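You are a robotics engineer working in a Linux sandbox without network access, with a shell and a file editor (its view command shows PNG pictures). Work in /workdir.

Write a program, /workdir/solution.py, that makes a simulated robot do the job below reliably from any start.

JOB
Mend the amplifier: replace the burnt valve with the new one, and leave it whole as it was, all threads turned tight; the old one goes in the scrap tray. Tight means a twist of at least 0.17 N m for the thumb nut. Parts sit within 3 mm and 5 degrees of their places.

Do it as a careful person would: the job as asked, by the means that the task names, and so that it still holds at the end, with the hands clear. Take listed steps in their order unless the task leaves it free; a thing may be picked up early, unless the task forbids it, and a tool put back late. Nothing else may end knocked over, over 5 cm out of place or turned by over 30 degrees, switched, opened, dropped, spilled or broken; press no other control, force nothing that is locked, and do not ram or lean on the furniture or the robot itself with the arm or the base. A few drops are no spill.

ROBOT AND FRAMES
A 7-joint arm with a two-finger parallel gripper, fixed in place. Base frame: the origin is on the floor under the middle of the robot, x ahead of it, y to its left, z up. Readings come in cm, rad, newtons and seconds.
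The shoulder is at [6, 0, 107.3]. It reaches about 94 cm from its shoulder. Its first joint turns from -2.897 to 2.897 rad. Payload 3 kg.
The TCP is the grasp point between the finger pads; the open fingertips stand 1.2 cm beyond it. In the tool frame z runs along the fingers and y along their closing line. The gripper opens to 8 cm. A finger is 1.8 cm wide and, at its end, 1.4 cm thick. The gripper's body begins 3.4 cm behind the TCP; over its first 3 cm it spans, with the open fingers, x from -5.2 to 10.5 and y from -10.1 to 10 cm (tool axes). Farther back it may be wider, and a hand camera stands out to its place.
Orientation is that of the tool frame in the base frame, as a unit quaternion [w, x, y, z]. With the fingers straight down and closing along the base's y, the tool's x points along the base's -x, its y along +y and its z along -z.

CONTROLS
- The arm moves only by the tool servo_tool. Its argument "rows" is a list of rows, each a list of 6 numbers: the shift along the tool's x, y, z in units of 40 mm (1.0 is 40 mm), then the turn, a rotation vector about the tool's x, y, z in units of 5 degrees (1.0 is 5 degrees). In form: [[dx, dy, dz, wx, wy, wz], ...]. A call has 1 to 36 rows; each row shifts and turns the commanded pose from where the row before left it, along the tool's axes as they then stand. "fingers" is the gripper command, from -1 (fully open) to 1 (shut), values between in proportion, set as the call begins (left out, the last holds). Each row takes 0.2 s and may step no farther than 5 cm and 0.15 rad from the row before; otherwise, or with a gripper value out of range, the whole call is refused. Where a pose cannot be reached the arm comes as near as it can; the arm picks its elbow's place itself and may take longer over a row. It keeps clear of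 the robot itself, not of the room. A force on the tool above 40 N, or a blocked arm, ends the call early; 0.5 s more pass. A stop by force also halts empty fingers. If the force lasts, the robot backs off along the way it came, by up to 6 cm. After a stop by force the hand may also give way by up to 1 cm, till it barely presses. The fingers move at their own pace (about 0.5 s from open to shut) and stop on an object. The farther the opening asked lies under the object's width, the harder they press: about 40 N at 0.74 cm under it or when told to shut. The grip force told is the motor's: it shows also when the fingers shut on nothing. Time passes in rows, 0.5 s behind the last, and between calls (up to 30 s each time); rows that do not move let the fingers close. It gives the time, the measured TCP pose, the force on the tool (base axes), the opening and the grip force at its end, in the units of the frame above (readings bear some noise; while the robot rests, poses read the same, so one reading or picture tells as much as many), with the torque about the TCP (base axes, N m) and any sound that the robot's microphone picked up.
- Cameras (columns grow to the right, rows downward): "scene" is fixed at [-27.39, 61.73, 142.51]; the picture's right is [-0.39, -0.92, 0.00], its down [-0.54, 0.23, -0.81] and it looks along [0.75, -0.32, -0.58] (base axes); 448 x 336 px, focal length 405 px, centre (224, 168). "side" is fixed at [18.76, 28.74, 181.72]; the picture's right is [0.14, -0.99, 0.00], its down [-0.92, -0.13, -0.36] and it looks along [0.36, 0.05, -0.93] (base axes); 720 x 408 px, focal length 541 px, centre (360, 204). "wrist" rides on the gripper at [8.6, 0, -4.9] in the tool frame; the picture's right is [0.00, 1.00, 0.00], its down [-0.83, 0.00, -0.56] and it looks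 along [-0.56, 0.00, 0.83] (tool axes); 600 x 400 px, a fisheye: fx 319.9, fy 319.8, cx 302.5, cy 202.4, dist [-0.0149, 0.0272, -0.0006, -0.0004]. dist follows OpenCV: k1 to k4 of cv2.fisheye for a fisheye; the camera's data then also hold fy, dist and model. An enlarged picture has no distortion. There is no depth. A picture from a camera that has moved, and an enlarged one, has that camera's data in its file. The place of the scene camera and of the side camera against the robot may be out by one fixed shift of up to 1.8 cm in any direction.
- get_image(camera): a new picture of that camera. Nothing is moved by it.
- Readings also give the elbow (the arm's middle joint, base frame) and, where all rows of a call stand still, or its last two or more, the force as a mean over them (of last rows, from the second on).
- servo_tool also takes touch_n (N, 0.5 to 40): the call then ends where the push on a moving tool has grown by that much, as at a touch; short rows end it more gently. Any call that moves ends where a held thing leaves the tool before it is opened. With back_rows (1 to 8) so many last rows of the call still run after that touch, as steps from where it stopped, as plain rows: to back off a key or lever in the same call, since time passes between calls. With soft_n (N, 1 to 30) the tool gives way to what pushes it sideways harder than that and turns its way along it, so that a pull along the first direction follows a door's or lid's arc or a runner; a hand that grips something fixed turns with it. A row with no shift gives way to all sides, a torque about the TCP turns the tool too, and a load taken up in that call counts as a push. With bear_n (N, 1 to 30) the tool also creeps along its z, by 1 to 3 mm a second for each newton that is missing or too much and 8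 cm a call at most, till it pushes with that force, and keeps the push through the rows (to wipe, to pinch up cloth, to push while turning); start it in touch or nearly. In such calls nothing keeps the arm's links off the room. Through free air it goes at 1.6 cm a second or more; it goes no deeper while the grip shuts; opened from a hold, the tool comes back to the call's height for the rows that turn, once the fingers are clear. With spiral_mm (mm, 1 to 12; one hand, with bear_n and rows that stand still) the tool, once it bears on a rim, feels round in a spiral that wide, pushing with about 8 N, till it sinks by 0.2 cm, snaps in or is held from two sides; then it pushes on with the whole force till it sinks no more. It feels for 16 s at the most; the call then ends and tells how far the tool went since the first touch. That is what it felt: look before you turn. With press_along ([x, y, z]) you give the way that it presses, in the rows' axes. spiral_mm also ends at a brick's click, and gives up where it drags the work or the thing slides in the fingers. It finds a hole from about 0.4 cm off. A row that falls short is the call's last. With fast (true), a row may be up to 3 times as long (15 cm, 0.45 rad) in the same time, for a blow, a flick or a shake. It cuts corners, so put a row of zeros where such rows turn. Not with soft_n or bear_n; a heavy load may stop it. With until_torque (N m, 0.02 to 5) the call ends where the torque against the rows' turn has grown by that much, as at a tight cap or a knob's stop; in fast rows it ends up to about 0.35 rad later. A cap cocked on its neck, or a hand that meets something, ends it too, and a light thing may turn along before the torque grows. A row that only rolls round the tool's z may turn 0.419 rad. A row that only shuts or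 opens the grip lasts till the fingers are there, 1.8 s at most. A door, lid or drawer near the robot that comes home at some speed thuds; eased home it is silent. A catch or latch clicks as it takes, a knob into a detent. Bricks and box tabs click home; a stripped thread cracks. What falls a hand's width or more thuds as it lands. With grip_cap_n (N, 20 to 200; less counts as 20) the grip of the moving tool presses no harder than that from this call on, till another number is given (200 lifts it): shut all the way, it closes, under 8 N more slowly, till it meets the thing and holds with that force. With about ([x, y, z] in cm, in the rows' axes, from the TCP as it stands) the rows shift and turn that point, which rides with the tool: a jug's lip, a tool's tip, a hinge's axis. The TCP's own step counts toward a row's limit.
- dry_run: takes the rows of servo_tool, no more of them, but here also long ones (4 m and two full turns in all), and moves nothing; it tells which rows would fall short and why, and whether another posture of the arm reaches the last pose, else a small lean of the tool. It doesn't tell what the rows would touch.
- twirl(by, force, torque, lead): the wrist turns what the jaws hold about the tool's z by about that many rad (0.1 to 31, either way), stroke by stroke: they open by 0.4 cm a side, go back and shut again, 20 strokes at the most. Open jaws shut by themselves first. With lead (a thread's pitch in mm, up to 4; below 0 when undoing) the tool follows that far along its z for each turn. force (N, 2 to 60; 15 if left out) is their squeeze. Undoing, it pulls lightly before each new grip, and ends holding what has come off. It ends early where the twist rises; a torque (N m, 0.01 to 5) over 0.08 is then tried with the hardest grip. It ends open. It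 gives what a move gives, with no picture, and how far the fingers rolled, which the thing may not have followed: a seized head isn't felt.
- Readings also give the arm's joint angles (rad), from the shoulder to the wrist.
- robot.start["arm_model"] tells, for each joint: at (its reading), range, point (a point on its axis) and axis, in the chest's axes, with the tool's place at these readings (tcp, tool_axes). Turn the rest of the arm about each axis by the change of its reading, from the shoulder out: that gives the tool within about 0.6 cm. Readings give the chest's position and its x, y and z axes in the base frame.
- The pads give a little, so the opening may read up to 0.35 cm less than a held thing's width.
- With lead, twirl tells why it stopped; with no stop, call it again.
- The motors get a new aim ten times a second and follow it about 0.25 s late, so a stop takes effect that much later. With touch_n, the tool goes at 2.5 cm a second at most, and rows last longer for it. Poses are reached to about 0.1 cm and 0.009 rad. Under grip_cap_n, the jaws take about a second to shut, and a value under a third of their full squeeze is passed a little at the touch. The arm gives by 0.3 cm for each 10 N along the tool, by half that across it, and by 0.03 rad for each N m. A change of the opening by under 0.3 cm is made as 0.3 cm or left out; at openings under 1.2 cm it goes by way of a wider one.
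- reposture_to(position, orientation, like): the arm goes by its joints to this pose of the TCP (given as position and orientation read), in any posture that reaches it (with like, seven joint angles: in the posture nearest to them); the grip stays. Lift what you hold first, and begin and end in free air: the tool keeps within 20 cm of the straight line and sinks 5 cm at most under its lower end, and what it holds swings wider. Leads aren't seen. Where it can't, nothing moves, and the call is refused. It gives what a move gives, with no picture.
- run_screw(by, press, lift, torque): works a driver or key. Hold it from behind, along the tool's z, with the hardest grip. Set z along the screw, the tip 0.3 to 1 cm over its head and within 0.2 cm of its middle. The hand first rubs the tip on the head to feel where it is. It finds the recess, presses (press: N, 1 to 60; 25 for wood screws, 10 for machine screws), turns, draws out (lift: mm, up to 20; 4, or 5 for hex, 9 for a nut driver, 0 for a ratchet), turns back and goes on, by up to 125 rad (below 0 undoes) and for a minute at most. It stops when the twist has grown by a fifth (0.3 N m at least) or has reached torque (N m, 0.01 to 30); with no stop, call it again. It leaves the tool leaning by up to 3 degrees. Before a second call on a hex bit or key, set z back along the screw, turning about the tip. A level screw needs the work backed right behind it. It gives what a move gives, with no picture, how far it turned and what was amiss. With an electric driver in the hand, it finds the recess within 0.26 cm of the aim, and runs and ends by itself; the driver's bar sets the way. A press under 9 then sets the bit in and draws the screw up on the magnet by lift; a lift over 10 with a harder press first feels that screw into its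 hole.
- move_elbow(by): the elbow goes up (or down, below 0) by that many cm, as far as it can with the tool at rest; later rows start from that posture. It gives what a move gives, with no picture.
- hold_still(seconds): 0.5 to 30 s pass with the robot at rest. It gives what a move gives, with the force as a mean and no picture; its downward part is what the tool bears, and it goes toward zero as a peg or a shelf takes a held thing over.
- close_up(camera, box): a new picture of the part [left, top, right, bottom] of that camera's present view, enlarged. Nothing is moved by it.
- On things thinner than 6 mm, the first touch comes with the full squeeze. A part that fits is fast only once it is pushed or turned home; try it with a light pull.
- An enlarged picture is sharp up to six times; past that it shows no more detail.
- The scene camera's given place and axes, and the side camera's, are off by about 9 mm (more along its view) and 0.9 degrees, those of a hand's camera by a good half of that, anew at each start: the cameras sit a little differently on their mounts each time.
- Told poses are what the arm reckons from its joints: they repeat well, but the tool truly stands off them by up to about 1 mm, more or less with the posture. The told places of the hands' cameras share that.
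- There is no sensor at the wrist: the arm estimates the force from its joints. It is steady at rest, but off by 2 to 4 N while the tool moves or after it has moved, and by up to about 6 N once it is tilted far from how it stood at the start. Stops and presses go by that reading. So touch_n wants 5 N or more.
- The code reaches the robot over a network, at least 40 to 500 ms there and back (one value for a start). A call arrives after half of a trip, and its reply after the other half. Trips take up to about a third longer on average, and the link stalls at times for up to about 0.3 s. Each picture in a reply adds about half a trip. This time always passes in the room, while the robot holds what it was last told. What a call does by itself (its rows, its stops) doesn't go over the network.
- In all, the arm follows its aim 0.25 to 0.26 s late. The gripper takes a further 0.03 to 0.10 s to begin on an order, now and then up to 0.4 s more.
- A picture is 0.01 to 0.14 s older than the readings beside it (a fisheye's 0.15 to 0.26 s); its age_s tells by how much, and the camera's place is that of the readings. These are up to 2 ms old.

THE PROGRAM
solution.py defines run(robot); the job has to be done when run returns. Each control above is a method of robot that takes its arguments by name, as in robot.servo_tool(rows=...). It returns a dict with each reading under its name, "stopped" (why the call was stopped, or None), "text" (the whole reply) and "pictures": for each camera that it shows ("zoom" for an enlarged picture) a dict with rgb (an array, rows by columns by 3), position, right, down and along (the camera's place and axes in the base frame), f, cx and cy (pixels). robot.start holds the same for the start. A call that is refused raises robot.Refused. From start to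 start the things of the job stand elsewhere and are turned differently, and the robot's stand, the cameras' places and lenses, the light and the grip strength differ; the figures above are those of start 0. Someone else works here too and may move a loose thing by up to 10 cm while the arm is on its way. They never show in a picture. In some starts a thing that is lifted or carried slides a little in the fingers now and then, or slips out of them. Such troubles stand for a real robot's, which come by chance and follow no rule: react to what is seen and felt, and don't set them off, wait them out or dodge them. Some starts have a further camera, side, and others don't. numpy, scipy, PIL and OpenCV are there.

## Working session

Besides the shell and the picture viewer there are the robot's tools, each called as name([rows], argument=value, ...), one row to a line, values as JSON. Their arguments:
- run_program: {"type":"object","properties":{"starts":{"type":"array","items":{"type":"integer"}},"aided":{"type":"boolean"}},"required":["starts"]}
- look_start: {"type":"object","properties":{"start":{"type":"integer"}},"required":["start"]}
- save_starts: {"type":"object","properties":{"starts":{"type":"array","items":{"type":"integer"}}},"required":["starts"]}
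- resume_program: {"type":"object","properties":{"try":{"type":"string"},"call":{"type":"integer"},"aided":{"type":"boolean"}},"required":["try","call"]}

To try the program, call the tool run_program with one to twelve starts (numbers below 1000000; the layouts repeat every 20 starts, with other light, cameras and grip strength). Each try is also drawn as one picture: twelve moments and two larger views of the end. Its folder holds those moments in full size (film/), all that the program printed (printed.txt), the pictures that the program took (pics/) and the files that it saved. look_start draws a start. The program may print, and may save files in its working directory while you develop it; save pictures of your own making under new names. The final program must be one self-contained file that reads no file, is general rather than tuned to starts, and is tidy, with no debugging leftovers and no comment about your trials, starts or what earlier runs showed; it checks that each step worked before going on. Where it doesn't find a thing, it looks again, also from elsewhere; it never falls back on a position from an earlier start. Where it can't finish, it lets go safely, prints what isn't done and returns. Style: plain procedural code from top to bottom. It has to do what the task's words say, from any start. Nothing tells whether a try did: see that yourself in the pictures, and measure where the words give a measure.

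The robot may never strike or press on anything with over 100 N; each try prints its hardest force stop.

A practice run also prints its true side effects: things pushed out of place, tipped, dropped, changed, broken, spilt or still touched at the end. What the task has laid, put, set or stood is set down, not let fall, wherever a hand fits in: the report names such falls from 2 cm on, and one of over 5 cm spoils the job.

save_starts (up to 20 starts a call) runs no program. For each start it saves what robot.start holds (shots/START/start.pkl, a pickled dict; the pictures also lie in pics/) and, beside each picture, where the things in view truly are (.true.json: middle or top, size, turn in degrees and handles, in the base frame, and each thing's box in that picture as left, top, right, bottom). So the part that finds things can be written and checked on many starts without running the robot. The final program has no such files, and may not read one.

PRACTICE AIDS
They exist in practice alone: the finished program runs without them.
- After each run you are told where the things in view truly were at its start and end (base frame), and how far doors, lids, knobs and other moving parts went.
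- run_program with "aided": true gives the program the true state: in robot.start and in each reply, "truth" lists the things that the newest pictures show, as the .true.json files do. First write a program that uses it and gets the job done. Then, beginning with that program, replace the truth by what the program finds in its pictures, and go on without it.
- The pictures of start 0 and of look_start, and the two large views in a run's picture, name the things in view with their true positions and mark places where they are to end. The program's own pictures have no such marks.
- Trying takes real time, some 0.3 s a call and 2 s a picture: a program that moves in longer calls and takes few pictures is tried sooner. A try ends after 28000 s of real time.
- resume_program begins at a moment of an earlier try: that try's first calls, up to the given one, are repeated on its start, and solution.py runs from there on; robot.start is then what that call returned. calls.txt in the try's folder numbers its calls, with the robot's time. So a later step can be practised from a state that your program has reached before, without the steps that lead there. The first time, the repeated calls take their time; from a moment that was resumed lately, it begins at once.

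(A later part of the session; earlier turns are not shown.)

```bash
cd /workdir; cat dev/src/30_plan.py dev/src/40_look.py
```

```text
# ---------------------------------------------------------------- keeping clear

HAND_BODY = np.array([((-1.95, -10.3, -5), (1.95, 10.3, -3.4)), ((-2.6, -10.4, -10.5), (2.6, 10.4, -5)),
                      ((-5.2, -2.2, -8.6), (-2.5, 2.2, -3.9)),  # the box opposite the camera
                      ((7, -1.7, -8), (10.7, 1.7, -4)), ((2.5, -0.8, -12), (8, 0.8, -6.5)),  # camera and stalk
                      ((-6.5, -9, -15), (6.5, 9, -10.5)), ((-5, -5, -26), (5, 5, -15))])  # wrist
FINGER = np.array([((-0.9, 0, -0.8), (0.9, 1.45, 1.2)), ((-1.05, 0, -3.4), (1.05, 2.6, -0.8))])


def finger_boxes(width):
    one = FINGER + [0, width / 2, 0]
    other = one.copy()
    other[..., 1] = -one[:, ::-1, 1]
    return np.vstack([one, other])


def gripped(sort, position, lean):
    """A thing between the fingers, in the tool frame; its x axis is upright when the hand's pitch is lean."""
    item = thing(sort, position * [1, 0, 1], turn([0, lean - math.pi / 2, 0]))
    item.lean = lean
    return item


def seen_from(pose, item):
    """How a thing sits in a tool that has shut on it at a pose."""
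    axis = item.frame[:, 0] @ pose.frame
    return gripped(item.sort, (item.position - pose.position) @ pose.frame, math.atan2(axis[0], axis[2]))


def held_at(position, frame):
    """The held thing as it stands when the tool has this pose."""
    return thing(S.grip.sort, position + frame @ S.grip.position, frame @ S.grip.frame)


def obstacles(*spared):
    """Points all over what must not be touched."""
    return np.vstack([S.fixtures] + [points_of(item) for name, item in S.things.items()
                                     if name not in (S.holding, *spared)])


def around(name, item):
    """What is in the way at a thing; what it rests on counts as a little lower."""
    cloud = obstacles(name)
    cloud[cloud[:, 2] < S.origin[2] + underside(item) + 0.3, 2] -= 0.15
    return cloud


def gap_to(cloud, position, frame, boxes):
    """The least distance from a cloud of points to boxes at a pose, up to 5 cm."""
    local = (cloud - position) @ frame
    local = local[((local > boxes[:, 0].min(axis=0) - 5) & (local < boxes[:, 1].max(axis=0) + 5)).all(axis=1)]
    outside = np.maximum(np.maximum(boxes[:, 0] - local[:, None], local[:, None] - boxes[:, 1]), 0)
    return math.sqrt((outside ** 2).sum(axis=-1).min(initial=25))


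def room_for(item, cloud):
    return gap_to(cloud, item.position, item.frame, np.array([(-item.sort.half, item.sort.half)]))


def has_room(load, cloud):
    """Whether a carried thing is clear of the table and all on it."""
    return room_for(load, cloud) > 1.0 and underside(load) > 3.5


def hang(frame, boxes):
    """How far boxes that are turned so reach down."""
    return -(boxes * frame[2]).min(axis=1).sum(axis=1).min()


def lowest(position, frame, boxes):
    """The height over the table of the lowest corner of boxes at a pose."""
    return position[2] - S.origin[2] - hang(frame, boxes)


def headroom(cloud, position, frame, boxes, margin):
    """How far boxes at a pose have to rise to be above all the points of a cloud, with a margin all round."""
    up = np.where(abs(frame[2]) < 1e-6, 1e-6, frame[2])
    local = (cloud[apart(cloud, position) < 30] - position) @ frame
    ends = (local[:, None, None] - boxes - [[-margin], [margin]]) / up
    enter, leave = ends.min(axis=2).max(axis=-1), ends.max(axis=2).min(axis=-1)
    return leave[enter < leave].max(initial=-np.inf)


def hand_boxes(width):
    return np.vstack([HAND_BODY, finger_boxes(width)])


def clearance(position, frame, width, cloud):
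    return min(gap_to(cloud, position, frame, hand_boxes(width)), lowest(position, frame, HAND_BODY))


def reachable(position, frame, cloud=None):
    """Whether the arm comes to a pose short of its joints' ends, with its wrist clear."""
    q = posture(position, frame)
    if q is None or min((q - S.joint_low).min(), (S.joint_high - q).min()) < 0.12 or q[3] < 0.6:
        return False
    wrist = forward(q)[2][5]
    return wrist[2] > S.origin[2] + 9 and (cloud is None or np.linalg.norm(cloud - wrist, axis=1).min() > 9)


def option(cost, position, frame, width):
    return SimpleNamespace(cost=cost, position=position, frame=frame, width=width, across=None)


def usable(options, cloud, least=0.25):
    """The poses that the arm reaches and that the hand can come down to, the cheapest first."""
    gaps = [(clearance(pose.position, pose.frame, pose.width, cloud), pose) for pose in options]
    for _, pose in sorted(((pose.cost + 1 / gap, pose) for gap, pose in gaps if gap >= least), key=lambda pair: pair[0]):
        if (headroom(cloud, pose.position, pose.frame, hand_boxes(pose.width), least / 2) <= 0
                and all(reachable(pose.position + z * UP, pose.frame, cloud) for z in (0, 8))):
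            yield pose


def choose(options, cloud, least=0.25):
    return next(usable(options, cloud, least), None)


def swing(position, frame):
    """How far the hand has to turn to come to a pose."""
    return abs(split(position, frame)[1] - present_heading())


def safe_height(cloud, position, frame):
    """The lowest that the tool may be at a place for the hand and its load to clear everything."""
    rises = [headroom(cloud, position, frame, hand_boxes(S.width), 1.0),
             1.0 - lowest(position, frame, HAND_BODY), 3.5 - lowest(position, frame, finger_boxes(S.width))]
    if S.holding:
        load = held_at(position, frame)
        rises += [headroom(cloud, load.position, load.frame, np.array([(-load.sort.half, load.sort.half)]), 1.0),
                  3.5 - underside(load)]
    return position[2] + max(rises)


def travel(position, frame):
    """Go to a pose over everything in between; a load is carried no higher than that takes."""
    if abs(S.joints[2]) > 0.4:
        take_reading(S.robot.move_elbow(by=30))
    cloud = obstacles()
    cloud = cloud[np.argsort(-cloud[:, 2])]
    tops = cloud[np.unique(np.round(cloud[:, :2] / 0.4), axis=0, return_index=True)[1]]
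    poses = [S.aim] + path(S.aim, (position, frame), 2.5)
    heights = ndimage.maximum_filter1d([safe_height(tops, *pose) for pose in poses], 3)
    if not S.holding:
        heights = np.maximum(heights, [p[2] for p, _ in poses])
    heights = np.concatenate([[S.aim[0][2]], heights, [position[2]]])
    heights = np.minimum(np.maximum.accumulate(heights), np.maximum.accumulate(heights[::-1])[::-1])
    corners = [(np.array([*p[:2], z]), R) for (p, R), z in zip(poses[:1] + poses + poses[-1:], heights)]
    rows = []
    for (p0, R0), (p1, R1) in zip(corners, corners[1:]):
        count = math.ceil(max(np.linalg.norm(p1 - p0) / 2.8, np.linalg.norm(turn_between(R0, R1))))
        rows += [(p0 + (p1 - p0) * s, R0 @ turn(s * turn_between(R0, R1))) for s in np.linspace(0, 1, count + 1)[1:]]
    if rows and not follow(rows):
        raise Mishap(f"a move was stopped: {S.stopped}")


# ---------------------------------------------------------------- looking

def look():
    """The wrist camera's view, without the fingers."""
    rest()
    view = corrected(view_of(S.robot.get_image(camera="wrist")["pictures"]["wrist"]), S.frame, S.camera_error)
    for low, high in finger_boxes(S.width):
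        hide(view, S.position + box_points(low - 0.1, high + 0.1) @ S.frame.T)
    return view


def without_others(view, *spared):
    """A view without the amplifier and the loose things that are known, except those named."""
    for low, high in AMPLIFIER:
        hide(view, S.origin + box_points(low, high, 30.0) @ S.axes.T)
    for name, item in S.things.items():
        if name not in (*spared, "tray") and not item.astray:
            hide(view, points_of(held_at(S.position, S.frame) if name == S.holding else item))
    return view


def look_from(options):
    """Look from the cheapest of these poses that has room."""
    cloud = obstacles()
    pose = choose([pose for pose in options if not S.holding or has_room(held_at(pose.position, pose.frame), cloud)],
                  cloud, 1.5)
    if pose is None:
        raise Mishap("a place cannot be looked at")
    travel(pose.position, pose.frame)
    return look()


def viewpoint(spot, distance, heading, slant):
    """The pose from which the camera looks at a spot, slanted toward a heading."""
    frame = hand(heading, 0.6 * slant - 20 * DEG)
    position = spot - distance * hand(heading, slant)[:, 2] - frame @ S.camera
    return option(0.2 * distance + swing(position, frame), position, frame, S.width)


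def look_down(spot, height):
    """Look from straight above a spot, from that height or as little higher as the hand needs."""
    return look_from([viewpoint(spot, height + more, heading, 0) for more in (0, 4, 9, 15) for heading in all_round(12)])


def look_at(name, item, distance, unlike=None):
    """Look at a thing with nothing in between: across it if it is long, and from elsewhere than an earlier view."""
    screen, options = obstacles(name) - item.position, []
    screen = screen[screen[:, 2] > 0.5]
    for heading, slant in itertools.product(all_round(12), np.array([0, 20, 40, 55]) * DEG):
        way = hand(heading, slant)[:, 2]
        cost = 2 * slant + 4 * (2 - np.linalg.norm(np.cross(screen, way), axis=1).min(initial=2))
        if item.sort.half[0] > 4:
            cost += 10 * (way @ item.frame[:, 0]) ** 2
        if unlike is not None:
            cost += 60 * max(0, way @ unit(item.position - unlike.position) - 0.78)
        for more in (0, 4, 9):
            options.append(viewpoint(item.position, distance + more, heading, slant))
            options[-1].cost += cost
    return without_others(look_from(options), name)


def bar_in(view):
    """The likeliest pair of nuts on a red bar: how well they fit, and the middles of their tops."""
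    spots = [part.mean(axis=0)[::-1] for part in blobs(view.colours["brass"] > 0.6, 6)[:25]]
    spots = [spot for spot in spots if ray(view, spot)[2] < -0.1]
    best = (0.0, None)
    for pair in itertools.combinations(spots, 2):
        under = [at_height(view, spot, view.position[2] - 1) for spot in pair]
        z = view.position[2] - 2 * STUD_U / apart(*under)
        if not 60 < z < 115:
            continue
        nuts = np.array([at_height(view, spot, z) for spot in pair]) + 0.4 * UP
        bar = thing(BAR, nuts.mean(axis=0) - 1.8 * UP, lying(heading_of(nuts[1] - nuts[0])))
        fits = [fit_of([view], item, [0.7]) for item in [bar] + [thing(NUT, nut - NUT_HALF * UP, upright(0)) for nut in nuts]]
        if min(fits) > best[0]:
            best = (min(fits), nuts)
    return best


def set_bench(nuts):
    """Lay the bench axes through the nuts' tops; the amplifier's back is its side away from the robot."""
    S.origin = nuts.mean(axis=0) - NUT_TOP * UP
    S.back = heading_of(nuts[1] - nuts[0]) + math.pi / 2
    if level(S.back) @ (S.origin - S.shoulder) < 0:
        S.back += math.pi
    S.axes = turn((S.back - math.pi / 2) * UP)


def find_amplifier():
    """Take a hint from the first pictures, or look round for one, and confirm it from above."""
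    home, height = S.position.copy(), S.position[2]
    hints = sorted((bar_in(view_of(picture)) for picture in S.robot.start["pictures"].values()),
                   key=lambda hint: -hint[0])
    for bearing in [None] * len(hints) + [0, 40, -40, 80, -80]:
        if bearing is None:
            fit, nuts = hints.pop(0)
        else:
            go(S.shoulder + turn(bearing * DEG * UP) @ (home - S.shoulder), hand(bearing * DEG))
            fit, nuts = bar_in(look())
        if fit < 0.25:
            continue
        set_bench(nuts)
        over = bench(0, -8, 36)
        if not move(np.array([*over[:2], max(height, over[2])]), hand(S.back)) or not move(over):
            continue
        fit, nuts = bar_in(look())
        if fit > 0.45:
            set_bench(nuts)
            return
    raise Trouble("the amplifier was not found")


def nut_hole(view, top):
    """The middle of the hole in a nut whose top is about at that place; None if no hole shows."""
    for _ in range(2):
        near = top + square(0.65, 0.025)
        cool, radius = sample(view, "cool", near), apart(near, top)
        if np.isnan(cool).any():
            return None
        weight = ramp(cool - np.median(cool[(radius > 0.55) & (radius < 0.65)]), 0.2, 0.5) * (radius < 0.6)
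        if weight.sum() < 100:
            return None
        top = np.tensordot(weight, near) / weight.sum()
    return top


def fit_camera(sightings, nut_height=None):
    """Work out how the wrist camera sits and where the nuts are, from sightings of their holes."""
    def nuts_of(x):
        return np.column_stack([x[6:10].reshape(2, 2), [x[10]] * 2])

    def misfit(x):
        nuts = nuts_of(x)
        off = [x[:3] / 0.8, x[3:6] / 0.01, [(apart(*nuts) - 2 * STUD_U) / 0.05]]
        if nut_height is not None:
            off.append([(x[10] - nut_height) / 0.02])
        for view, frame, side, pixel in sightings:
            view = corrected(view, frame, x[:6])
            off.append(np.cross(ray(view, pixel), nuts[side] - 0.1 * UP - view.position) / 0.04)
        return np.concatenate(off)

    start = [*S.camera_error, *bench(-STUD_U, 0, 0)[:2], *bench(STUD_U, 0, NUT_TOP)]
    x = least_squares(misfit, start, loss="soft_l1", x_scale=[1] * 3 + [0.05] * 3 + [1] * 5).x
    S.camera_error = x[:6]
    set_bench(nuts_of(x))
    dbg("camera", len(sightings), x[:3].round(2), (x[3:6] / DEG).round(2), "rms", misfit(x)[8:].std().round(2) * 0.04, "origin", S.origin.round(2), "back", round(S.back / DEG, 2))


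def calibrate():
    """Sight the nuts from all round, and feel the bar for its height."""
    sightings = []
    for place, heading, pitch in (((0, -1, 26), 0, 0), ((-3.4, 0, 27), -90, 0), ((-6, 0, 24), -60, 20),
                                  ((4, -1, 23), 30, 20), ((3.4, 0, 27), 90, 0), ((0, 0, 26), 150, 0),
                                  ((-3, 0, 27), 90, -25), ((2, 0, 21), 90, 0)):
        position, frame = bench(*place), hand(S.back + heading * DEG, pitch * DEG)
        if not reachable(position, frame):
            continue
        go(position, frame)
        view = look()
        as_told = corrected(view, S.frame, -S.camera_error)
        for side, u in enumerate((-STUD_U, STUD_U)):
            nut = match([view], NUT, bench(u, 0, NUT_TOP - NUT_HALF), 90 * DEG, 2.5)
            hole = nut_hole(view, nut.position + NUT_HALF * UP) if nut.fit > 0.45 else None
            if hole is not None:
                sightings.append((as_told, S.frame, side, project(view, hole)))
        if len(sightings) > 2:
            fit_camera(sightings)
    if len(sightings) < 8:
        raise Trouble("the nuts were not seen well enough")
    fingers(0)
    go(bench(0, 0, BAR_TOP + 2.4))
    if feel(bench(0, 0, BAR_TOP + 0.4), S.origin[2] + BAR_TOP + 1.2):
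        rest()
        fit_camera(sightings, S.position[2] - 1.2 - BAR_TOP + NUT_TOP)
    rise(5)
    fingers(8)


def from_edge(points):
    """How far points lie behind the table's front edge."""
    return on_bench(points)[..., 1] - S.front


def over_table(points):
    """Whether points lie over the part of the table that has been mapped."""
    u, v, _ = np.moveaxis(on_bench(points), -1, 0)
    return (v > S.front) & (v < 16) & (u > -60) & (u < 45)


def at_rest(views, sort, near, reach, floor, dip, allowed=over_table):
    """The best match for a thing that rests with this dip on a floor of this height."""
    height = S.origin[2] + floor + depth_of(sort, lying(0, dip * DEG))
    return match(views, sort, np.array([*near[:2], height]), dip * DEG, reach, allowed)


def survey():
    """Map the table: its extent, the loose things of the job, and whatever else stands on it."""
    S.fixtures = S.origin + np.vstack([box_points(*box) for box in AMPLIFIER] + [BEHIND]) @ S.axes.T
    S.things = {"bar": seated_bar()}
    for side, word in ((-1, "left"), (1, "right")):
        S.things[word + " nut"] = seated_nut(side)
        S.things[word + " valve"] = seated_valve(NEW_VALVE, side)
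    views = []
    for u in (0, 22, -22, -38):
        options = [viewpoint(bench(u, -16, 0), 36, heading, 0) for heading in all_round(12)]
        for pose in options:
            pose.cost = abs(wrap(heading_of(-pose.frame[:, 0]) - S.back))
        view = look_from(options)
        if not views:
            before = np.array([bench(u, v, 0) for u in range(-20, 21) for v in range(-17, -8)])
            S.wood = [np.nanmedian(sample(view, colour, before)) for colour in ("warm", "cool")]
            view = look()
        views.append(without_others(view))
    cells = np.array([[bench(u, v, 0.1) for v in range(-35, 17)] for u in range(-60, 46)])
    woods = np.array([sample(view, "wood", cells) for view in views])
    wood, seen = (woods > 0.5).any(axis=0), np.isfinite(woods).any(axis=0)
    share = (woods > 0.5).sum(axis=(0, 1)) / np.maximum(np.isfinite(woods).sum(axis=(0, 1)), 1)
    S.front = on_bench(cells[0, 1 + np.argmax(share[2:25] - share[:23])])[1]
    for name in ("tray", "holder", "new valve"):
        item = max((at_rest([view], SORTS[name], view.position, 24, 0, 0) for view in views), key=lambda item: item.fit)
        dbg("survey", name, on_bench(item.position).round(1), round(item.fit, 2))
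        item.astray = item.fit < 0.45
        S.things[name] = item
    others = cells[ndimage.binary_opening(seen & ~wood, np.ones((2, 2))) & over_table(cells)]
    for item in S.things.values():
        others = others[(abs((others - item.position) @ item.frame) > item.sort.half + 3.5).any(axis=1)]
    others = others[cKDTree(S.fixtures).query(others)[0] > 3.5]
    S.clutter = cKDTree(others[:, :2])
    S.fixtures = np.vstack([S.fixtures, others + 2 * UP, others + 4.5 * UP])
    dbg("clutter", len(others), on_bench(others)[:, 0].max(initial=-99).round(), "front", S.front)


def likeliest(views, sort, near, reach, refuted):
    """The place and the way of lying that fit the views best; the plain ways are tried first."""
    def allowed(places):
        free = over_table(places) & (S.clutter.query(places[..., :2])[0] > 2)
        return free & np.all([np.linalg.norm(places - wrong, axis=-1) > 2 for wrong in refuted], axis=0)

    found = []
    for floor, dips in sort.lies.items():
        found += [at_rest(views, sort, near, reach, floor, dip, allowed) for dip in dips]
        best = max(found, key=lambda item: item.sharp_fit)
        if best.fit > sort.least_fit + 0.22:
            break
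    return best


def sight(name, guess, refuted):
    """Look closely from two sides at where a thing is thought to be; the thing, or None if it is not there."""
    sort = SORTS[name]
    distance = 15 + 1.2 * sort.half.max() + 5 * (name == "holder")
    for _ in range(3):
        views = [look_at(name, guess, distance)]
        views.append(look_at(name, guess, distance, views[0]))
        item = likeliest(views, sort, guess.position, 7, refuted)
        if len(sort.lies) > 1 and item.fit > 0.3:
            freed = settle(views, item, [0, 1, 2] if stands(item) else [0, 1, 2, 3, 4])
            item = freed if freed.sharp_fit > item.sharp_fit + 0.06 else item
        dbg("sight", name, on_bench(item.position).round(2), (np.array(angles_of(item.frame)) / DEG - [S.back / DEG - 90, 0]).round(1), round(item.fit, 2), round(item.sharp_fit, 2), truth(name))
        if item.fit < 0.35:
            break
        if np.linalg.norm(item.position - guess.position) < 3:
            if item.fit < sort.least_fit:
                break
            return settle(views[:1], item, [0, 1] if stands(item) else [0, 1, 3])
        guess = S.things[name] = item
    return None


def locate(name):
    """Find a loose thing, where it last was or anywhere else on the table or the amplifier."""
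    last, refuted = S.things[name], []
    item = None if last.astray else sight(name, last, refuted)
    spots = [last.position] + [bench(u, v, 0) for u, v in ((0, -10), (-24, -4), (24, -4), (0, 4), (-38, -2), (36, -2))]
    while item is None and spots:
        spot = np.array([*spots.pop(0)[:2], S.origin[2]])
        guess = likeliest([without_others(look_down(spot, 34), name)], SORTS[name], spot, 20, refuted)
        dbg("search", name, on_bench(guess.position).round(1), (np.array(angles_of(guess.frame)) / DEG - [S.back / DEG - 90, 0]).round(), round(guess.fit, 2), truth(name))
        if guess.fit > 0.3:
            S.things[name] = guess
            item = sight(name, guess, refuted)
            refuted.append(guess.position)
    if item is None:
        S.things[name] = thing(last.sort, last.position, last.frame, astray=True)
        raise Mishap(f"the {name} was not found")
    if item.sort is BAR and item.frame[:, 0] @ last.frame[:, 0] < 0:
        item.frame = item.frame * [-1, -1, 1]
    S.things[name] = item
    return item
```

```bash
cd /workdir; cat dev/src/50_handle.py dev/src/60_fasten.py
```

```text
# ---------------------------------------------------------------- taking and putting

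LOW_PITCHES = (-48, 27)  # the most that the hand can lean, in degrees, with its fingertips at the table


def must_choose(options, *spared):
    pose = choose(options, obstacles(*spared))
    if pose is None:
        raise Mishap("the hand has no room")
    return pose


def still_there(name):
    """Check from where the hand hovers, if it can be seen from there, that a loose thing has not been moved."""
    values = contrasts([without_others(look(), name)], S.things[name], [0.35])
    dbg("still there", name, round(np.isfinite(values).mean(), 2), round(np.nansum(values) / (1 + np.isfinite(values).sum()), 2))
    if np.isfinite(values).mean() > 0.4 and np.nanmean(values) < 0.22:
        S.things[name].astray = True
        raise Mishap(f"the {name} is no longer where it was")


def reach_for(pose, name=None):
    """Bring the open fingers down round a thing; a named one is looked at once more on the way."""
    fingers(pose.width)
    travel(pose.position + 4.5 * UP, pose.frame)
    if name:
        still_there(name)
    if feel(pose.position, step=0.3):
        raise Mishap("the fingers met something on their way down")


def grip(name):
    """Shut the fingers on a thing, which has to prove as wide as it should be."""
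    item = S.things[name]
    fingers(0)
    if not -0.55 < S.width - 2 * item.sort.half[1] < 0.2:
        raise Mishap(f"the {name} is not between the fingers")
    S.holding, S.grip = name, seen_from(S, item)


def release(width):
    S.things[S.holding] = held_at(S.position, S.frame)
    fingers(width)


def pick_up(name, pose):
    """Take a thing and lift it. Gripped one way and then across, a round one comes to the fingers' middle."""
    reach_for(pose, name)
    grip(name)
    if pose.across is not None:
        centre = S.position.copy()
        release(pose.width - 1)
        go(centre, pose.across)
        grip(name)
        S.grip.position[0] = 0.0
    rise(3)


def ease():
    """Take the push off the tool after it has borne on something."""
    for _ in range(4):
        rest()
        if S.force[2] < 4:
            break
        servo([[*(0.01 * S.force[2] * S.frame[2]), 0, 0, 0]])
    aim_at_reading()


def set_down(pose):
    """Lower the held thing to a pose, or till it is borne, and let go of it."""
    if not feel(pose.position + 1.2 * UP, step=0.35):
        feel(pose.position - 1.0 * UP, pose.position[2])
    if S.position[2] > pose.position[2] + 4:
        raise Mishap(f"the {S.holding} did not come to rest where it should")
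    release(pose.width)
    rise(4)


# ---------------------------------------------------------------- grips

def grasps(item, headings, pitches, rolls=(0,), places=(0,)):
    """Grips across a thing that lies, with the fingertips above its underside. The first of each list is
    the best; headings count from the thing's own, so at 0 the camera looks toward a valve's pins."""
    heading, dip = angles_of(item.frame)
    base = lying(heading, 0 if item.sort is NUT else dip)
    depth, options = depth_of(item.sort, base.T @ item.frame), []
    extras = (0, 0.45) if depth > 1.5 else (0,)
    for heading, pitch, roll, along, extra, spare in itertools.product(headings, pitches, rolls, places, extras, (2, 1)):
        spin, width = turn([roll * DEG, 0, 0]), 2 * item.sort.half[1] + spare
        frame = spin @ hand(heading, pitch * DEG)
        raised = max(0.15, hang(frame, finger_boxes(width)) + 0.2 - depth) + extra
        if raised < 2.2 - depth or item.sort is NUT:
            position, frame = item.position + base @ spin @ [along, 0, raised], base @ frame
            cost = 0.04 * abs(pitch - pitches[0]) + 0.05 * abs(roll) + 0.4 * abs(along - places[0]) + extra
            options.append(option(cost - 0.5 * spare + 0.1 * swing(position, frame), position, frame, width))
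    return options


def headings_for(item):
    return all_round() if stands(item) else (0, math.pi)


def any_grasp(name, item):
    """A grip that is good enough to take a lying thing elsewhere."""
    rolls = (0,) if item.sort is NUT else (0, 12, -12)
    options = grasps(item, headings_for(item), (0, -15, 15, -30, 25, -45, -60), rolls, item.sort.places)
    return choose(options, around(name, item), 0.3)


def turning_grasp(name, item):
    """A leaning grip after which the wrist can bring a nut a quarter turn nearer to standing on its collar."""
    if item.sort is not NUT:
        return None
    tilt = math.pi / 2 - angles_of(item.frame)[1]
    return choose([pose for pose in grasps(item, headings_for(item), LOW_PITCHES)
                   if abs(laying(seen_from(pose, item))[1]) < tilt - 1], around(name, item))


def cross_turn(pose, cloud):
    """The hand's frame a quarter turn on, if it has room to go there; else None."""
    off = split(pose.position, pose.frame)[1] - easy_heading(pose.position)
    for way in (-1, 1) if off > 0 else (1, -1):
        frames = [turn(way * angle * DEG * UP) @ pose.frame for angle in (22, 45, 68, 90)]
        if all(clearance(pose.position, frame, pose.width - 1, cloud) > 0.3 for frame in frames):
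            return frames[-1] if reachable(pose.position, frames[-1], cloud) else None
    return None


def top_grasp(name, item, height):
    """A grip from straight above on a round thing that stands, with a second one across if there is room."""
    position, cloud = item.position + height * UP, obstacles(name)
    poses = usable([option(0.3 * swing(position, hand(heading)), position, hand(heading), 2 * item.sort.half[1] + 2.2)
                    for heading in all_round()], cloud)
    first = None
    for pose in poses:
        pose.across, first = cross_turn(pose, cloud), first or pose
        if pose.across is not None:
            return pose
    return first


# ---------------------------------------------------------------- making room

def laying(held):
    """The hand's pitch for laying down a thing that is held so, and the tilt from upright that it will rest at."""
    choices = []
    for tilt in np.array((0, 90, -90, 180) if held.sort is NUT else (90, -90)) * DEG:
        wish = wrap(held.lean + tilt)
        pitch = np.clip(wish, *np.array(LOW_PITCHES) * DEG)
        choices.append((max(abs(wish - pitch), 20 * DEG), pitch, tilt))
    return min(choices, key=lambda choice: choice[0])[1:]


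def park(suits):
    """Put the held thing down on a free part of the table, if possible one that suits it."""
    name, sort, cloud = S.holding, S.grip.sort, obstacles()
    pitch, tilt = laying(S.grip)
    low = cKDTree(cloud[cloud[:, 2] < S.origin[2] + 6, :2])
    spots = np.array([bench(u, v, 0) for u in range(-40, 40, 2) for v in range(-21, 12)])
    options = []
    for heading in all_round(12):
        frame = hand(heading, pitch)
        load, resting = held_at(0 * UP, frame), lying(heading, math.pi / 2 - tilt)
        height = max(-points_of(load)[:, 2].min(), hang(frame, finger_boxes(S.width)) + 0.2)
        feet = spots[:, None] + box_points(-sort.half, sort.half, 3.0) @ resting.T
        room = np.minimum(low.query(feet[..., :2])[0], 0.8 * from_edge(feet)).min(axis=1)
        costs = 20 / room.clip(0.1, 8) + 0.08 * apart(spots, S.position)
        if name != "new valve" and "new valve" not in S.fitted:
            costs += 0.3 * np.maximum(0, 14 - apart(feet, S.things["holder"].position).min(axis=1))
        costs[room < 2.0] = np.inf
        for _ in range(25):
            best = costs.argmin()
            if np.isfinite(costs[best]):
                position = spots[best] - load.position * [1, 1, 0] + height * UP
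                options.append(option(costs[best] + 0.3 * swing(position, frame), position, frame, S.width + 1.5))
                options[-1].laid = thing(sort, spots[best] + depth_of(sort, resting) * UP, resting)
            costs[apart(spots, spots[best]) < 2.5] = np.inf
    pose = (next((pose for pose in itertools.islice(usable(options, cloud), 80) if suits(pose.laid)), None)
            or must_choose(options))
    dbg("park", name, on_bench(pose.position).round(1), round(pitch / DEG), round(tilt / DEG))
    travel(pose.position + 5 * UP, pose.frame)
    set_down(pose)
    S.things[name].frame = pose.laid.frame


def stroke_for(name, shift):
    """Where shut fingertips start on a thing to move it part of a shift, and how far they go.
    Under them a valve slides along its length, but rolls across it, half as far as they do."""
    item = S.things[name]
    cloud, base = around(name, item), lying(angles_of(item.frame)[0])
    stroke = shift * [1, 2 if item.sort.outline is valve_outline else 1, 0]
    share = 1 / max(1, abs(stroke[0]) / 5, abs(stroke[1]) / 3.6)
    local, options = item.sort.points @ item.frame.T @ base, []
    for heading, pitch, along in itertools.product(all_round(), (0, 10, 20, 30), item.sort.places):
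        frame = hand(heading, pitch * DEG)
        top = [along, 0 if pitch else share * (shift - stroke)[1] / 2, local[abs(local[:, 0] - along) < 0.7, 2].max()]
        position = item.position + base @ top - frame @ [0.8 if pitch else 0, 0, 1.2]
        if clearance(position + share * base @ stroke - 0.3 * UP, frame, 0, cloud) > 0.3:
            cost = 0.2 * pitch + 0.3 * abs(along) + 0.1 * swing(position, frame)
            options.append(option(cost + 0.5 * abs(frame[:, 0] @ base[:, 1]), position, frame, 0))
    pose = choose(options, cloud)
    return pose and (pose, share * base @ stroke)


def way_out(name):
    """The start and the stroke of the least straight shift after which a hemmed-in thing can be gripped."""
    item, cloud = S.things[name], obstacles(name)
    floor, base = S.origin[2] + underside(item), lying(angles_of(item.frame)[0])
    walls, ground = cloud[cloud[:, 2] > floor + 0.4], cKDTree(cloud[abs(cloud[:, 2] - floor) < 0.5, :2])
    room, shifts = min(room_for(item, walls), 0.6), []
    for way in circle(16) @ turn(math.pi / 16 * UP):
        for length in range(1, 15):
            moved = thing(item.sort, item.position + length * base @ way, item.frame)
            falls = underside(item) > 1.5 and ground.query(moved.position[:2])[0] > 0.5
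            if falls or room_for(moved, walls) < room - 0.05 or from_edge(points_of(moved)).min() < 1.0:
                break
            shifts.append((length * math.hypot(way[0], 1.5 * way[1]), length * way, moved))
    for _, shift, moved in sorted(shifts, key=lambda entry: entry[0]):
        pitches = (0,) if underside(item) < 1.5 else (0, -30, -60)
        if choose(grasps(moved, headings_for(moved), pitches, [0], item.sort.places), around(name, moved), 0.34):
            found = stroke_for(name, shift)
            if found:
                dbg("nudge", name, shift.round(1), (found[1] @ S.axes).round(1), (found[0].frame[:, 2] @ S.axes).round(2))
                return found
    raise Mishap(f"the {name} cannot be got at")


def nudge(name):
    """Work a thing toward free room under a light press of the fingertips."""
    pose, stroke = way_out(name)
    travel(pose.position + 4.5 * UP, pose.frame)
    still_there(name)
    fingers(0)
    go(pose.position + 1.0 * UP, step=1.0)
    if feel(pose.position - 0.5 * UP, pose.position[2], step=0.08):
        move(S.aim[0] + stroke, step=0.15, loaded=True, bear_n=5, press_along=[float(x) for x in -S.frame[2]])
        aim_at_reading()
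    go(S.aim[0] + 0.6 * UP, step=0.1)
    rise(3)
    fingers(8)


def take_anyhow(name):
    """Pick up a lying thing with whatever grip there is room for, or else shift it toward more room."""
    pose = turning_grasp(name, S.things[name]) or any_grasp(name, S.things[name])
    if pose is None:
        nudge(name)
    else:
        pick_up(name, pose)


def lay_ready(name, grasp_for):
    """Get a thing, held or loose, to rest so that grasp_for has a grip for it, and return that grip."""
    for _ in range(14):
        if S.holding:
            park(lambda item: grasp_for(name, item) or turning_grasp(name, item))
        pose = grasp_for(name, locate(name))
        if pose is not None:
            return pose
        take_anyhow(name)
    raise Mishap(f"the {name} cannot be brought to a free place")


# ---------------------------------------------------------------- the nuts

def stud(side, z):
    return bench(side * STUD_U, 0, z)


def nut_name(side):
    return "left nut" if side < 0 else "right nut"


def nut_grasp(name, nut):
    """The centring grip for a nut that stands on its collar on the table."""
    pose = top_grasp(name, nut, NUT_HALF + 0.15) if nut.frame[2, 0] < -0.97 and underside(nut) < 0.25 else None
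    return pose if pose and pose.across is not None else None


def twirl(**options):
    take_reading(S.robot.twirl(**options))
    aim_at_reading()


def feel_studs():
    """Grip each nut two ways: the hand gives toward the stud, which tells where that stands."""
    tops = []
    for side in (-1, 1):
        top = stud(side, NUT_TOP)
        fingers(4.5)
        for angle in (-45, 45, -45):
            frame = hand(easy_heading(top) + angle * DEG)
            if apart(S.position, top) > 1:
                reach_for(option(0, top + 0.15 * UP, frame, 4.5))
            else:
                go(top + 0.15 * UP, frame)
            grip(nut_name(side))
            rest()
            top = top + S.frame[:, 1] * ((S.position - top) @ S.frame[:, 1]) * [1, 1, 0]
            dbg("stud", side, on_bench(top).round(3))
            fingers(4.5)
        tops.append(top)
        rise(3)
    set_bench(np.array(tops))


def take_nut_off(side):
    name = nut_name(side)
    if name in S.fitted:
        top = stud(side, NUT_TOP + 0.15)
        frame = hand(easy_heading(top))
        reach_for(option(0, top, frame, 4.0))
        for calls in range(1, 8):
            twirl(by=-31, force=20, lead=-1.0)
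            if "come off" in S.stopped:
                break
            go(top + min(0.2 * calls, 0.4) * UP, frame)
        else:
            raise Mishap(f"the {name} does not come off")
        grip(name)
        S.grip.position[2] = NUT_HALF + 0.15
        S.fitted.remove(name)
        rise(2)
    return lay_ready(name, nut_grasp)


def lower_onto(seat, frame, complaint):
    """Lower the held thing over a stud or two, feeling round for them if it comes to rest too high."""
    travel(seat + 3 * UP, frame)
    feel(seat - 0.3 * UP, seat[2])
    if S.position[2] > seat[2] + 0.3:
        servo([STILL] * 4, bear_n=10, spiral_mm=4)
        ease()
        if S.position[2] > seat[2] + 0.45:
            raise Mishap(complaint)


def put_nut_on(side):
    """Set a nut on its stud and run it down till it bears on the bar."""
    name = nut_name(side)
    pick_up(name, take_nut_off(side))
    frame = hand(easy_heading(stud(side, 0)))
    lower_onto(stud(side, BAR_TOP + 0.6 + NUT_HALF) - frame @ S.grip.position, frame,
               f"the {name} does not go on its stud")
    release(3.4)
    S.fitted.add(name)
    S.things[name] = seated_nut(side)
    for height in (0.45, 0.25, 0.15, 0.15, 0.15):
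        twirl(by=25, force=40, lead=1.0, torque=0.25)
        if "rose" in S.stopped:
            break
        go(stud(side, NUT_TOP + height), frame)
    else:
        raise Mishap(f"the {name} does not take its thread")
    fingers(4.0)
    rise(3)


def twists(top, headings, free=0.0):
    """Turn the hand step by step; the twist after each step, less what the wrist reads when it is free."""
    found = []
    for heading in headings:
        move(top, hand(heading), loaded=True)
        found.append(S.reading["moment"][2] - free)
        if S.holding and found[-1] > FIRM_TWIST:
            break
    return np.array(found)


def tighten(side):
    """Turn a nut with the hardest grip till the twist is firm or the pads keep riding over its knurl."""
    name, top = nut_name(side), stud(side, NUT_TOP + 0.12)
    headings = easy_heading(top) + np.arange(50, -50, -5) * DEG
    reach_for(option(0, top, hand(headings[0]), 4.0))
    free = twists(top, headings[1:13]).mean()
    for _ in range(12):
        go(top, hand(headings[0]))
        grip(name)
        last = twists(top, headings[1:], free)[-12:]
        dbg("twist", side, round(free, 2), (100 * last).round().astype(int))
        fingers(4.0)
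        if last[-1] > FIRM_TWIST or (last.mean() > 0.1 and (last > TIGHT_TWIST + 0.04).sum() > 1):
            rise(3)
            return
    raise Mishap(f"the {name} does not get tight")


# ---------------------------------------------------------------- the bar

def bar_grasp(name, bar):
    """The grip from above on the middle of the bar, if that lies flat on the table."""
    if bar.position[2] > S.origin[2] + BAR_HALF + 0.25:
        return None
    return choose(grasps(bar, (0, math.pi), [0]), obstacles(name), 0.4)


def take_bar_off():
    if "bar" in S.fitted:
        S.things["bar"] = seated_bar()
        reach_for(must_choose(grasps(seated_bar(), (0, math.pi), [0]), "bar", "left valve", "right valve"))
        grip("bar")
        S.fitted.remove("bar")
        go(S.aim[0] + 3.5 * UP, step=0.5)
    return lay_ready("bar", bar_grasp)


def put_bar_on():
    """Put the bar back over its studs, the same way round as it was."""
    pick_up("bar", take_bar_off())
    middle = seated_bar().position
    frames = sorted((hand(S.back + way * math.pi / 2) for way in (1, -1)),
                    key=lambda frame: -(frame @ S.grip.frame[:, 0]) @ S.axes[:, 0])
    frame = frames[0] if reachable(middle + UP, frames[0]) else frames[1]
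    lower_onto(middle - frame @ S.grip.position, frame, "the bar does not go on its studs")
    release(4.5)
    S.fitted.add("bar")
    S.things["bar"] = seated_bar()
    rise(4)
```

```bash
cd /workdir; cat dev/src/70_valves.py dev/src/80_job.py; cat dev/debug.py; cat dev/lib.py
```

```text
# ---------------------------------------------------------------- the old valve

def check_grip():
    """Look at the held valve; if it has swung round between the pads, note that and start afresh."""
    view, held = look(), S.grip
    fits = {}
    for angle in np.arange(-70, 71, 2) * DEG:
        S.grip = gripped(held.sort, turn([0, angle, 0]) @ held.position, held.lean + angle)
        fits[angle] = (fit_of([view], held_at(S.position, S.frame), (0.3, 0.12)), S.grip)
    angle = max(fits, key=lambda angle: fits[angle][0])
    swung = abs(angle) > 17 * DEG and fits[angle][0] > fits[0][0] + 0.2
    dbg("grip check", round(angle / DEG), round(fits[angle][0], 2), round(fits[0][0], 2))
    S.grip = fits[angle][1] if swung else held
    if swung:
        raise Mishap(f"the {S.holding} has swung round in the fingers")


def find_burnt_valve():
    """The burnt valve is the one with the darker glass."""
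    view = look_down(bench(0, 0, VALVE_TOP), 18)
    shades = {side: np.nanmedian(sample(view, "dark", bench(side * SOCKET_U, 0, VALVE_TOP - 0.4) + square(0.7, 0.1)))
              for side in (-1, 1)}
    dbg("shades", shades)
    if not abs(shades[1] - shades[-1]) > 0.3:
        raise Mishap("the burnt valve cannot be told from the good one")
    S.side = max(shades, key=shades.get)
    del S.things["left valve" if S.side < 0 else "right valve"]
    S.things["old valve"] = seated_valve(OLD_VALVE, S.side)
    S.fitted.add("old valve")


def pull_old_valve():
    """Grip it where it stands, from the front and leaning, so that the wrist can lay it down afterwards."""
    name = "old valve"
    options = [option(0.1 * (45 - pitch) + 0.5 * height, S.things[name].position + height * UP,
                      hand(S.back + aside * DEG, pitch * DEG), 4.2)
               for pitch in (45, 40, 35, 30, 25) for aside in range(-60, 61, 10) for height in (2.35, 2.85, 3.25)]
    reach_for(must_choose(options, name))
    grip(name)
    S.fitted.discard(name)
    go(S.aim[0] + 3 * UP, step=0.3)


def tray_layings(tray):
    """Poses that lay the held valve in the tray, level or with its pins a little down."""
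    options, cloud = [], obstacles()
    for heading, dip, along in itertools.product(all_round(), (2, 10, 16, 22, 28, 36, 44), (-3, -1.5, 0, 1.5, 3)):
        frame = hand(heading, S.grip.lean - math.copysign(90 - dip, S.grip.lean) * DEG)
        height = TRAY_FLOOR - TRAY.half[2] + depth_of(OLD_VALVE, frame @ S.grip.frame)
        position = tray.position + along * tray.frame[:, 0] + height * UP - frame @ S.grip.position
        room = room_for(held_at(position, frame), cloud)
        if room > 0.8:
            options.append(option(0.1 * dip + 1.5 / room, position, frame, 4.2))
    return options


def in_tray(item):
    tray = S.things["tray"]
    inside = (abs((points_of(item) - tray.position) @ tray.frame) < TRAY.half + 0.2)[:, :2].all()
    return inside and underside(item) < TRAY_FLOOR + 0.6


def scrap_old_valve():
    name = "old valve"
    tray = locate("tray")
    for _ in range(12):
        if S.holding:
            pose = must_choose(tray_layings(tray))
            travel(pose.position + 5 * UP, pose.frame)
            check_grip()
            still_there("tray")
            set_down(pose)
        elif name in S.fitted or stands(locate(name)):
            pull_old_valve()
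        elif in_tray(S.things[name]):
            return
        else:
            take_anyhow(name)
    raise Mishap("the old valve does not stay in the tray")


# ---------------------------------------------------------------- the new valve

def in_holder():
    """The new valve as it stands in the holder."""
    return thing(NEW_VALVE, S.things["holder"].position + (HOLDER_TOP / 2 + VALVE_FOOT) * UP, upright(S.back))


def standing_poses(held):
    """The poses in which the hand can stand a valve that is held so in the holder, the best first."""
    options = []
    for heading in all_round(36):
        frame = hand(heading, held.lean)
        position = in_holder().position - frame @ held.position
        options.append(option(0.3 * swing(position, frame), position, frame, 5.0))
    return usable(options, obstacles("new valve"))


def lifting_leans():
    """The heading and the pitches at which a lying valve can be gripped to end upright in the holder."""
    valve = thing(NEW_VALVE, bench(0, 0, BASE_RADIUS))
    for heading, pitches in ((math.pi, (-45, -48, -41)), (0, (25, 20))):
        helds = [seen_from(grasps(valve, [heading], [pitch], [0], [-2.0])[0], valve) for pitch in pitches]
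        pitches = [pitch for pitch, held in zip(pitches, helds) if list(itertools.islice(standing_poses(held), 2, 3))]
        if pitches:
            return [heading], pitches
    raise Mishap("the hand has no room at the holder")


def put_in_holder():
    """Stand the held new valve in the holder, trying round about if its pins miss the hole."""
    pose = next(standing_poses(S.grip), None)
    if pose is None:
        raise Mishap("the hand has no room at the holder")
    travel(pose.position + 4 * UP, pose.frame)
    check_grip()
    still_there("holder")
    ahead = heading_of(np.cross(pose.frame[:, 1], UP))
    for offset in [0 * UP] + [r * level(ahead + a * DEG) for r in (0.25, 0.5) for a in (0, 180, 60, 240, 120, 300)]:
        go(pose.position + offset + 2.2 * UP, step=1.0)
        if not feel(pose.position + offset - 0.8 * UP, pose.position[2]):
            raise Mishap("the new valve has missed the holder")
        if S.position[2] < pose.position[2] + 0.8:
            release(pose.width)
            rise(5)
            return
        rise(0.7)
    raise Mishap("the new valve does not go into the holder")


def stand_new_valve():
    """Stand the new valve up in the holder, unless it stands; where there is no room for that, shift it first."""
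    name = "new valve"
    if not S.holding and S.things[name].frame[2, 0] < -0.97 and locate(name).frame[2, 0] < -0.97:
        return
    locate("holder")
    if S.holding and abs(S.grip.lean) < 25 * DEG:
        put_in_holder()
    else:
        headings, pitches = lifting_leans()
        pose = lay_ready(name, lambda name, valve: None if valve.position[2] > S.origin[2] + 1.9 else choose(
            grasps(valve, headings, pitches, [0], (-2.0, -2.6)), obstacles(name), 0.4))
        S.things[name].frame = lying(angles_of(S.things[name].frame)[0], -VALVE_SLOPE)
        pick_up(name, pose)
        put_in_holder()
    if locate(name).frame[2, 0] > -0.97:
        raise Mishap("the new valve does not stand")


def plug_new_valve():
    name = "new valve"
    carry_out(stand_new_valve)
    pose = top_grasp(name, S.things[name], 2.65)
    if pose is None:
        raise Mishap("the hand has no room at the new valve")
    pick_up(name, pose)
    frame = hand(S.back + S.side * math.pi / 2 + 25 * DEG)
    seat = seated_valve(NEW_VALVE, S.side).position - frame @ S.grip.position
    travel(seat + 3 * UP, frame)
    check_grip()
    feel(seat - 0.2 * UP, seat[2] + 1.05)
    if S.position[2] > seat[2] + 2:
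        raise Mishap("the new valve does not come down on its socket")
    low = max(seat[2], S.position[2] - 1.3) + 0.6
    for _ in range(7):
        if S.position[2] < low:
            break
        servo([[0, 0, 0, 0, 0, 0.15]] * 12, bear_n=5, until_torque=0.15)
    else:
        ease()
        raise Mishap("the new valve's pins do not find their holes")
    S.heard = ""
    for _ in range(3):
        servo([STILL] * 10, bear_n=28)
        if "snap" in S.heard:
            break
    ease()
    if "snap" not in S.heard:
        raise Mishap("the new valve does not snap home")
    release(4.6)
    S.fitted.add(name)
    S.things[name] = seated_valve(NEW_VALVE, S.side)
    rise(5)


# ---------------------------------------------------------------- the job

def check_whole():
    """Look the amplifier over: bar and nuts have to show where they belong."""
    view = look_down(bench(0, 0, NUT_TOP), 20)
    fits = {name: fit_of([view], S.things[name], [0.4]) for name in ("bar", "left nut", "right nut")}
    dbg("whole", fits)
    for name, fit in fits.items():
        if fit < 0.35:
            raise Mishap(f"the {name} does not show in its place")


def carry_out(step, *arguments):
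    """Do a step, and after a mishap get clear and do it again."""
    for _ in range(6):
        dbg("=== step", step.__name__, arguments)
        try:
            return step(*arguments)
        except Mishap as mishap:
            print(f"{mishap}; trying again")
            dbg("!!! mishap", mishap)
            reason = mishap
            get_clear()
    raise Trouble(reason)


def get_clear():
    try:
        if not S.holding:
            fingers(max(S.width, 4.5))
        move(S.aim[0] + 3 * UP, step=1.0)
    except Mishap as mishap:
        print(mishap)


def run(robot):
    S.robot, S.holding, S.heard = robot, None, ""
    S.wood, S.camera_error = (0.25, -0.45), np.zeros(6)
    S.fitted = {"left nut", "right nut", "bar"}
    take_reading(robot.start)
    aim_at_reading()
    read_arm_model(robot.start)
    S.camera = (np.array(robot.start["pictures"]["wrist"]["position"]) - S.position) @ S.frame
    try:
        for step, *arguments in ([find_amplifier], [calibrate], [survey], [stand_new_valve], [feel_studs], [take_nut_off, -1], [take_nut_off, 1],
                                 [take_bar_off], [find_burnt_valve], [scrap_old_valve], [plug_new_valve], [put_bar_on],
                                 [put_nut_on, -1], [put_nut_on, 1], [tighten, -1], [tighten, 1], [check_whole]):
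            carry_out(step, *arguments)
    except (Trouble, robot.Refused) as trouble:
        print("not done:", step.__name__, trouble)


# ======== development only
_logfile = open("log.txt", "w")
def dbg(*a):
    print(*a, file=_logfile, flush=True)

def peek():
    look()
    return "peek"

_KEYS = {'bar': 'retainer bar', 'old valve': 'burnt valve', 'new valve': 'valve', 'holder': 'valve holder', 'tray': 'scrap tray'}
def truth(name):
    c = [t for t in getattr(S, "truth", []) if t["name"] == _KEYS.get(name, "thumb nut")]
    others = [it.position for n, it in S.things.items() if n != name and not it.astray and n[-3:] == name[-3:] and n != "old valve" and name != "old valve"]
    c = [t for t in c if all(np.linalg.norm(np.array(t.get("centre", t.get("top"))) - p) > 1.2 for p in others)]
    if not c: return "T?"
    t = min(c, key=lambda t: np.linalg.norm(np.array(t.get("centre", t.get("top"))) - S.things[name].position))
    return "T%s %d t%d" % (on_bench(np.array(t.get("centre", t.get("top")))).round(1), (t["yaw"] - S.back / DEG + 270) % 360 - 180, t.get("tilt", 0))

class _Log:
    def __init__(self, robot):
        self._r = robot; self.Refused = robot.Refused; self.start = robot.start; self.n = 0; self.saved = 0
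    def __getattr__(self, name):
        f = getattr(self._r, name)
        def call(**kw):
            import sys
            fr, who = sys._getframe(1), []
            while fr and len(who) < 12:
                if fr.f_code.co_name not in ("servo", "move", "call", "_run", "run", "<module>", "<lambda>"): who.append(fr.f_code.co_name)
                if fr.f_code.co_name == "run": break
                fr = fr.f_back
            full = "<".join(who); who = "<".join([w for w in who if w not in ("go", "carry_out", "look_past")][:3])
            try:
                r = f(**kw)
            except Exception as e:
                self.n += 1
                dbg("   #%d %s REFUSED %s [%s]" % (self.n, name, e, who)); raise
            self.n += 1
            if "truth" in r: S.truth = r["truth"]
            if "position" in r:
                p = np.array(r["position"])
                b = np.round(on_bench(p), 2).tolist() if hasattr(S, "origin") else p
                o = {k: (len(v) if k == "rows" else round(v, 2) if isinstance(v, float) else v) for k, v in kw.items() if k not in ("like", "position", "orientation")}
                dbg("   #%d %.0fs %s %s -> %s F%s Mz%.2f w%.2f g%.0f q%s %s %s [%s]" % (self.n, r["t"], name[:6], o, b, r["ft_force"], r["moment"][2], r["gripper_width"], r["grip_force"], np.round(r["joint angles"], 2).tolist(), (r["stopped"] or "")[:110], r.get("heard") or "", who))
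            else:
                dbg("   #%d %s %s [%s]" % (self.n, name, {k: v for k, v in kw.items() if k != "rows"}, who))
                if r.get("pictures"):
                    import pickle
                    pic = dict(next(iter(r["pictures"].values())))
                    pic["rgb"] = cv2.imencode(".png", pic["rgb"])[1].tobytes()
                    st = {k: v for k, v in vars(S).items() if k not in ("robot", "reading", "views", "maps")}
                    st["reading"] = {k: v for k, v in getattr(S, "reading", {}).items() if k != "pictures"}
                    st["who"] = full
                    pickle.dump((pic, st), open("p%03d.pkl" % self.n, "wb"))
            return r
        return call

_run = run
def run(robot):
    import time
    try:
        _run(_Log(robot))
        dbg("cpu", round(time.process_time()))
    except Exception as e:
        import traceback
        dbg(traceback.format_exc()); print("CRASH", repr(e)[:100])

# resume support: the state is saved before each top-level step
import pickle as _pk, sys as _sys
_SORTS = {k: v for k, v in globals().items() if isinstance(v, SimpleNamespace) and hasattr(v, "outline")}
_carry_out, _depth, _index = carry_out, [0], [0]
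def carry_out(step, *a):
    if _depth[0] == 0:
        _index[0] += 1
        if "RESUME" in globals():
            st = _pk.loads(RESUME)
            if _index[0] < st["index"]: return
            if _index[0] == st["index"]:
                vars(S).update(st["S"]); S.robot.n = st["n"]
                for it in list(S.things.values()) + ([S.grip] if hasattr(S, "grip") else []):
                    it.sort = [v for v in _SORTS.values() if np.allclose(v.half, it.sort.half) and v.colour == it.sort.colour][0]
        _pk.dump({"index": _index[0], "n": S.robot.n, "S": {k: v for k, v in vars(S).items() if k not in ("robot", "reading")}}, open("state_%02d.pkl" % _index[0], "wb"))
        dbg("=== STATE", _index[0], "call", S.robot.n)
    _depth[0] += 1
    try:
        return _carry_out(step, *a)
    finally:
        _depth[0] -= 1
if "RESUME" in globals():
    read_arm_model = lambda start: None
    _run0 = run
    def run(robot):
        robot.start.setdefault("pictures", {})
        robot.start["pictures"] = {"wrist": {"position": [0, 0, 0]}}
        _run0(robot)
import pickle,glob,numpy as np,cv2,math,sys,os,re,importlib.util,types
sys.path.insert(0,'/workdir/dev')
import tools
from mont import mont
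def loadp(f):
    p,st=pickle.load(open(f,'rb')); p['rgb']=cv2.imdecode(np.frombuffer(p['rgb'],np.uint8),1); return p,st
def surv(s): return sorted(glob.glob(f'/workdir/runs/01[789]_start{s}/p0*.pkl'))
def sol(files=None):
    m=types.ModuleType('sol'); src=''.join(open(f).read() for f in (files or sorted(glob.glob('/workdir/dev/src/*.py'))))
    m.dbg=lambda *a:None; m.truth=lambda *a:''
    exec(compile(src,'sol','exec'),m.__dict__); return m
def bgr(a): return np.ascontiguousarray(a[:,:,::-1])
def layout(m,s):
    """put layout s into module m's state, as after survey"""
    L=pickle.load(open('/workdir/tmp/layouts.pkl','rb'))[s]; S=m.S; st=tools.start(s); o,u,v=tools.amp(s)
    m.read_arm_model(st); S.holding=None; S.heard=''; m.take_reading(st); m.aim_at_reading()
    m.set_bench(np.array([o+[0,0,90.2]-9.2*u,o+[0,0,90.2]+9.2*u])); S.front=-21
    S.fixtures = S.origin + np.vstack([m.box_points(*box) for box in m.AMPLIFIER] + [m.BEHIND]+[np.array([(a,b,z) for a in range(-60,-50) for b in range(-15,16) for z in (2,4.5)])]) @ S.axes.T
    S.things={"bar": m.thing(m.BAR, m.bench(0, 0, m.BAR_TOP - 0.5), S.axes),'tray':m.thing(m.TRAY,m.bench(26,-1,1.5),m.turn(S.back*m.UP)),'holder':m.thing(m.HOLDER,*L['holder']),'new valve':m.thing(m.NEW_VALVE,*L['valve'])}
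    for side, u in (("left", -1), ("right", 1)):
        S.things[side + " nut"] = m.thing(m.NUT, m.bench(u * 9.2, 0, 15.55))
        S.things[side + " valve"] = m.thing(m.NEW_VALVE, m.bench(u * 3.6, 0, 9.15), m.upright(S.back))
    S.joints=m.posture(m.bench(-20,-10,20),m.hand(S.back)); S.position=m.bench(-20,-10,20); S.frame=m.hand(S.back); m.aim_at_reading()
    S.camera=np.array([8.6,0,-4.9]); S.place={'new valve':'loose'}
def restore(m,f,s):
    """module state as at picture file f of start s"""
    p,st=loadp(f); S=m.S; vars(S).update(st)
    for name,it in list(getattr(S,'things',{}).items())+([(S.holding,S.grip)] if S.holding else []):
        old=not hasattr(it.sort,'lies'); it.sort=m.SORTS.get(name,m.NEW_VALVE)
        if old:
            it.astray=False
            if it.sort is m.NUT: it.frame=it.frame@m.upright(0)
    if not hasattr(S,'clutter') and hasattr(S,'fixtures'):
        S.clutter=m.cKDTree(S.fixtures[m.on_bench(S.fixtures)[:,0]<-45][:,:2])
    view=m.corrected(m.view_of(p),S.frame,S.camera_error)
    for low,high in m.finger_boxes(S.width): m.hide(view,S.position+m.box_points(low-0.1,high+0.1)@S.frame.T)
    return p,view
def pfiles(run): return sorted(glob.glob(run+'/p[0-9]*.pkl'),key=lambda f:int(os.path.basename(f)[1:-4]))

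KEYS={'bar':'retainer bar','old valve':'burnt valve','new valve':'valve','holder':'valve holder','tray':'scrap tray'}
def nearest(st,name,pos):
    c=[t for t in st.get('truth',[]) if t['name']==KEYS.get(name,'thumb nut')]
    return min(c,key=lambda t:np.linalg.norm(np.array(t.get('centre',t.get('top')))-pos)) if c else None
```

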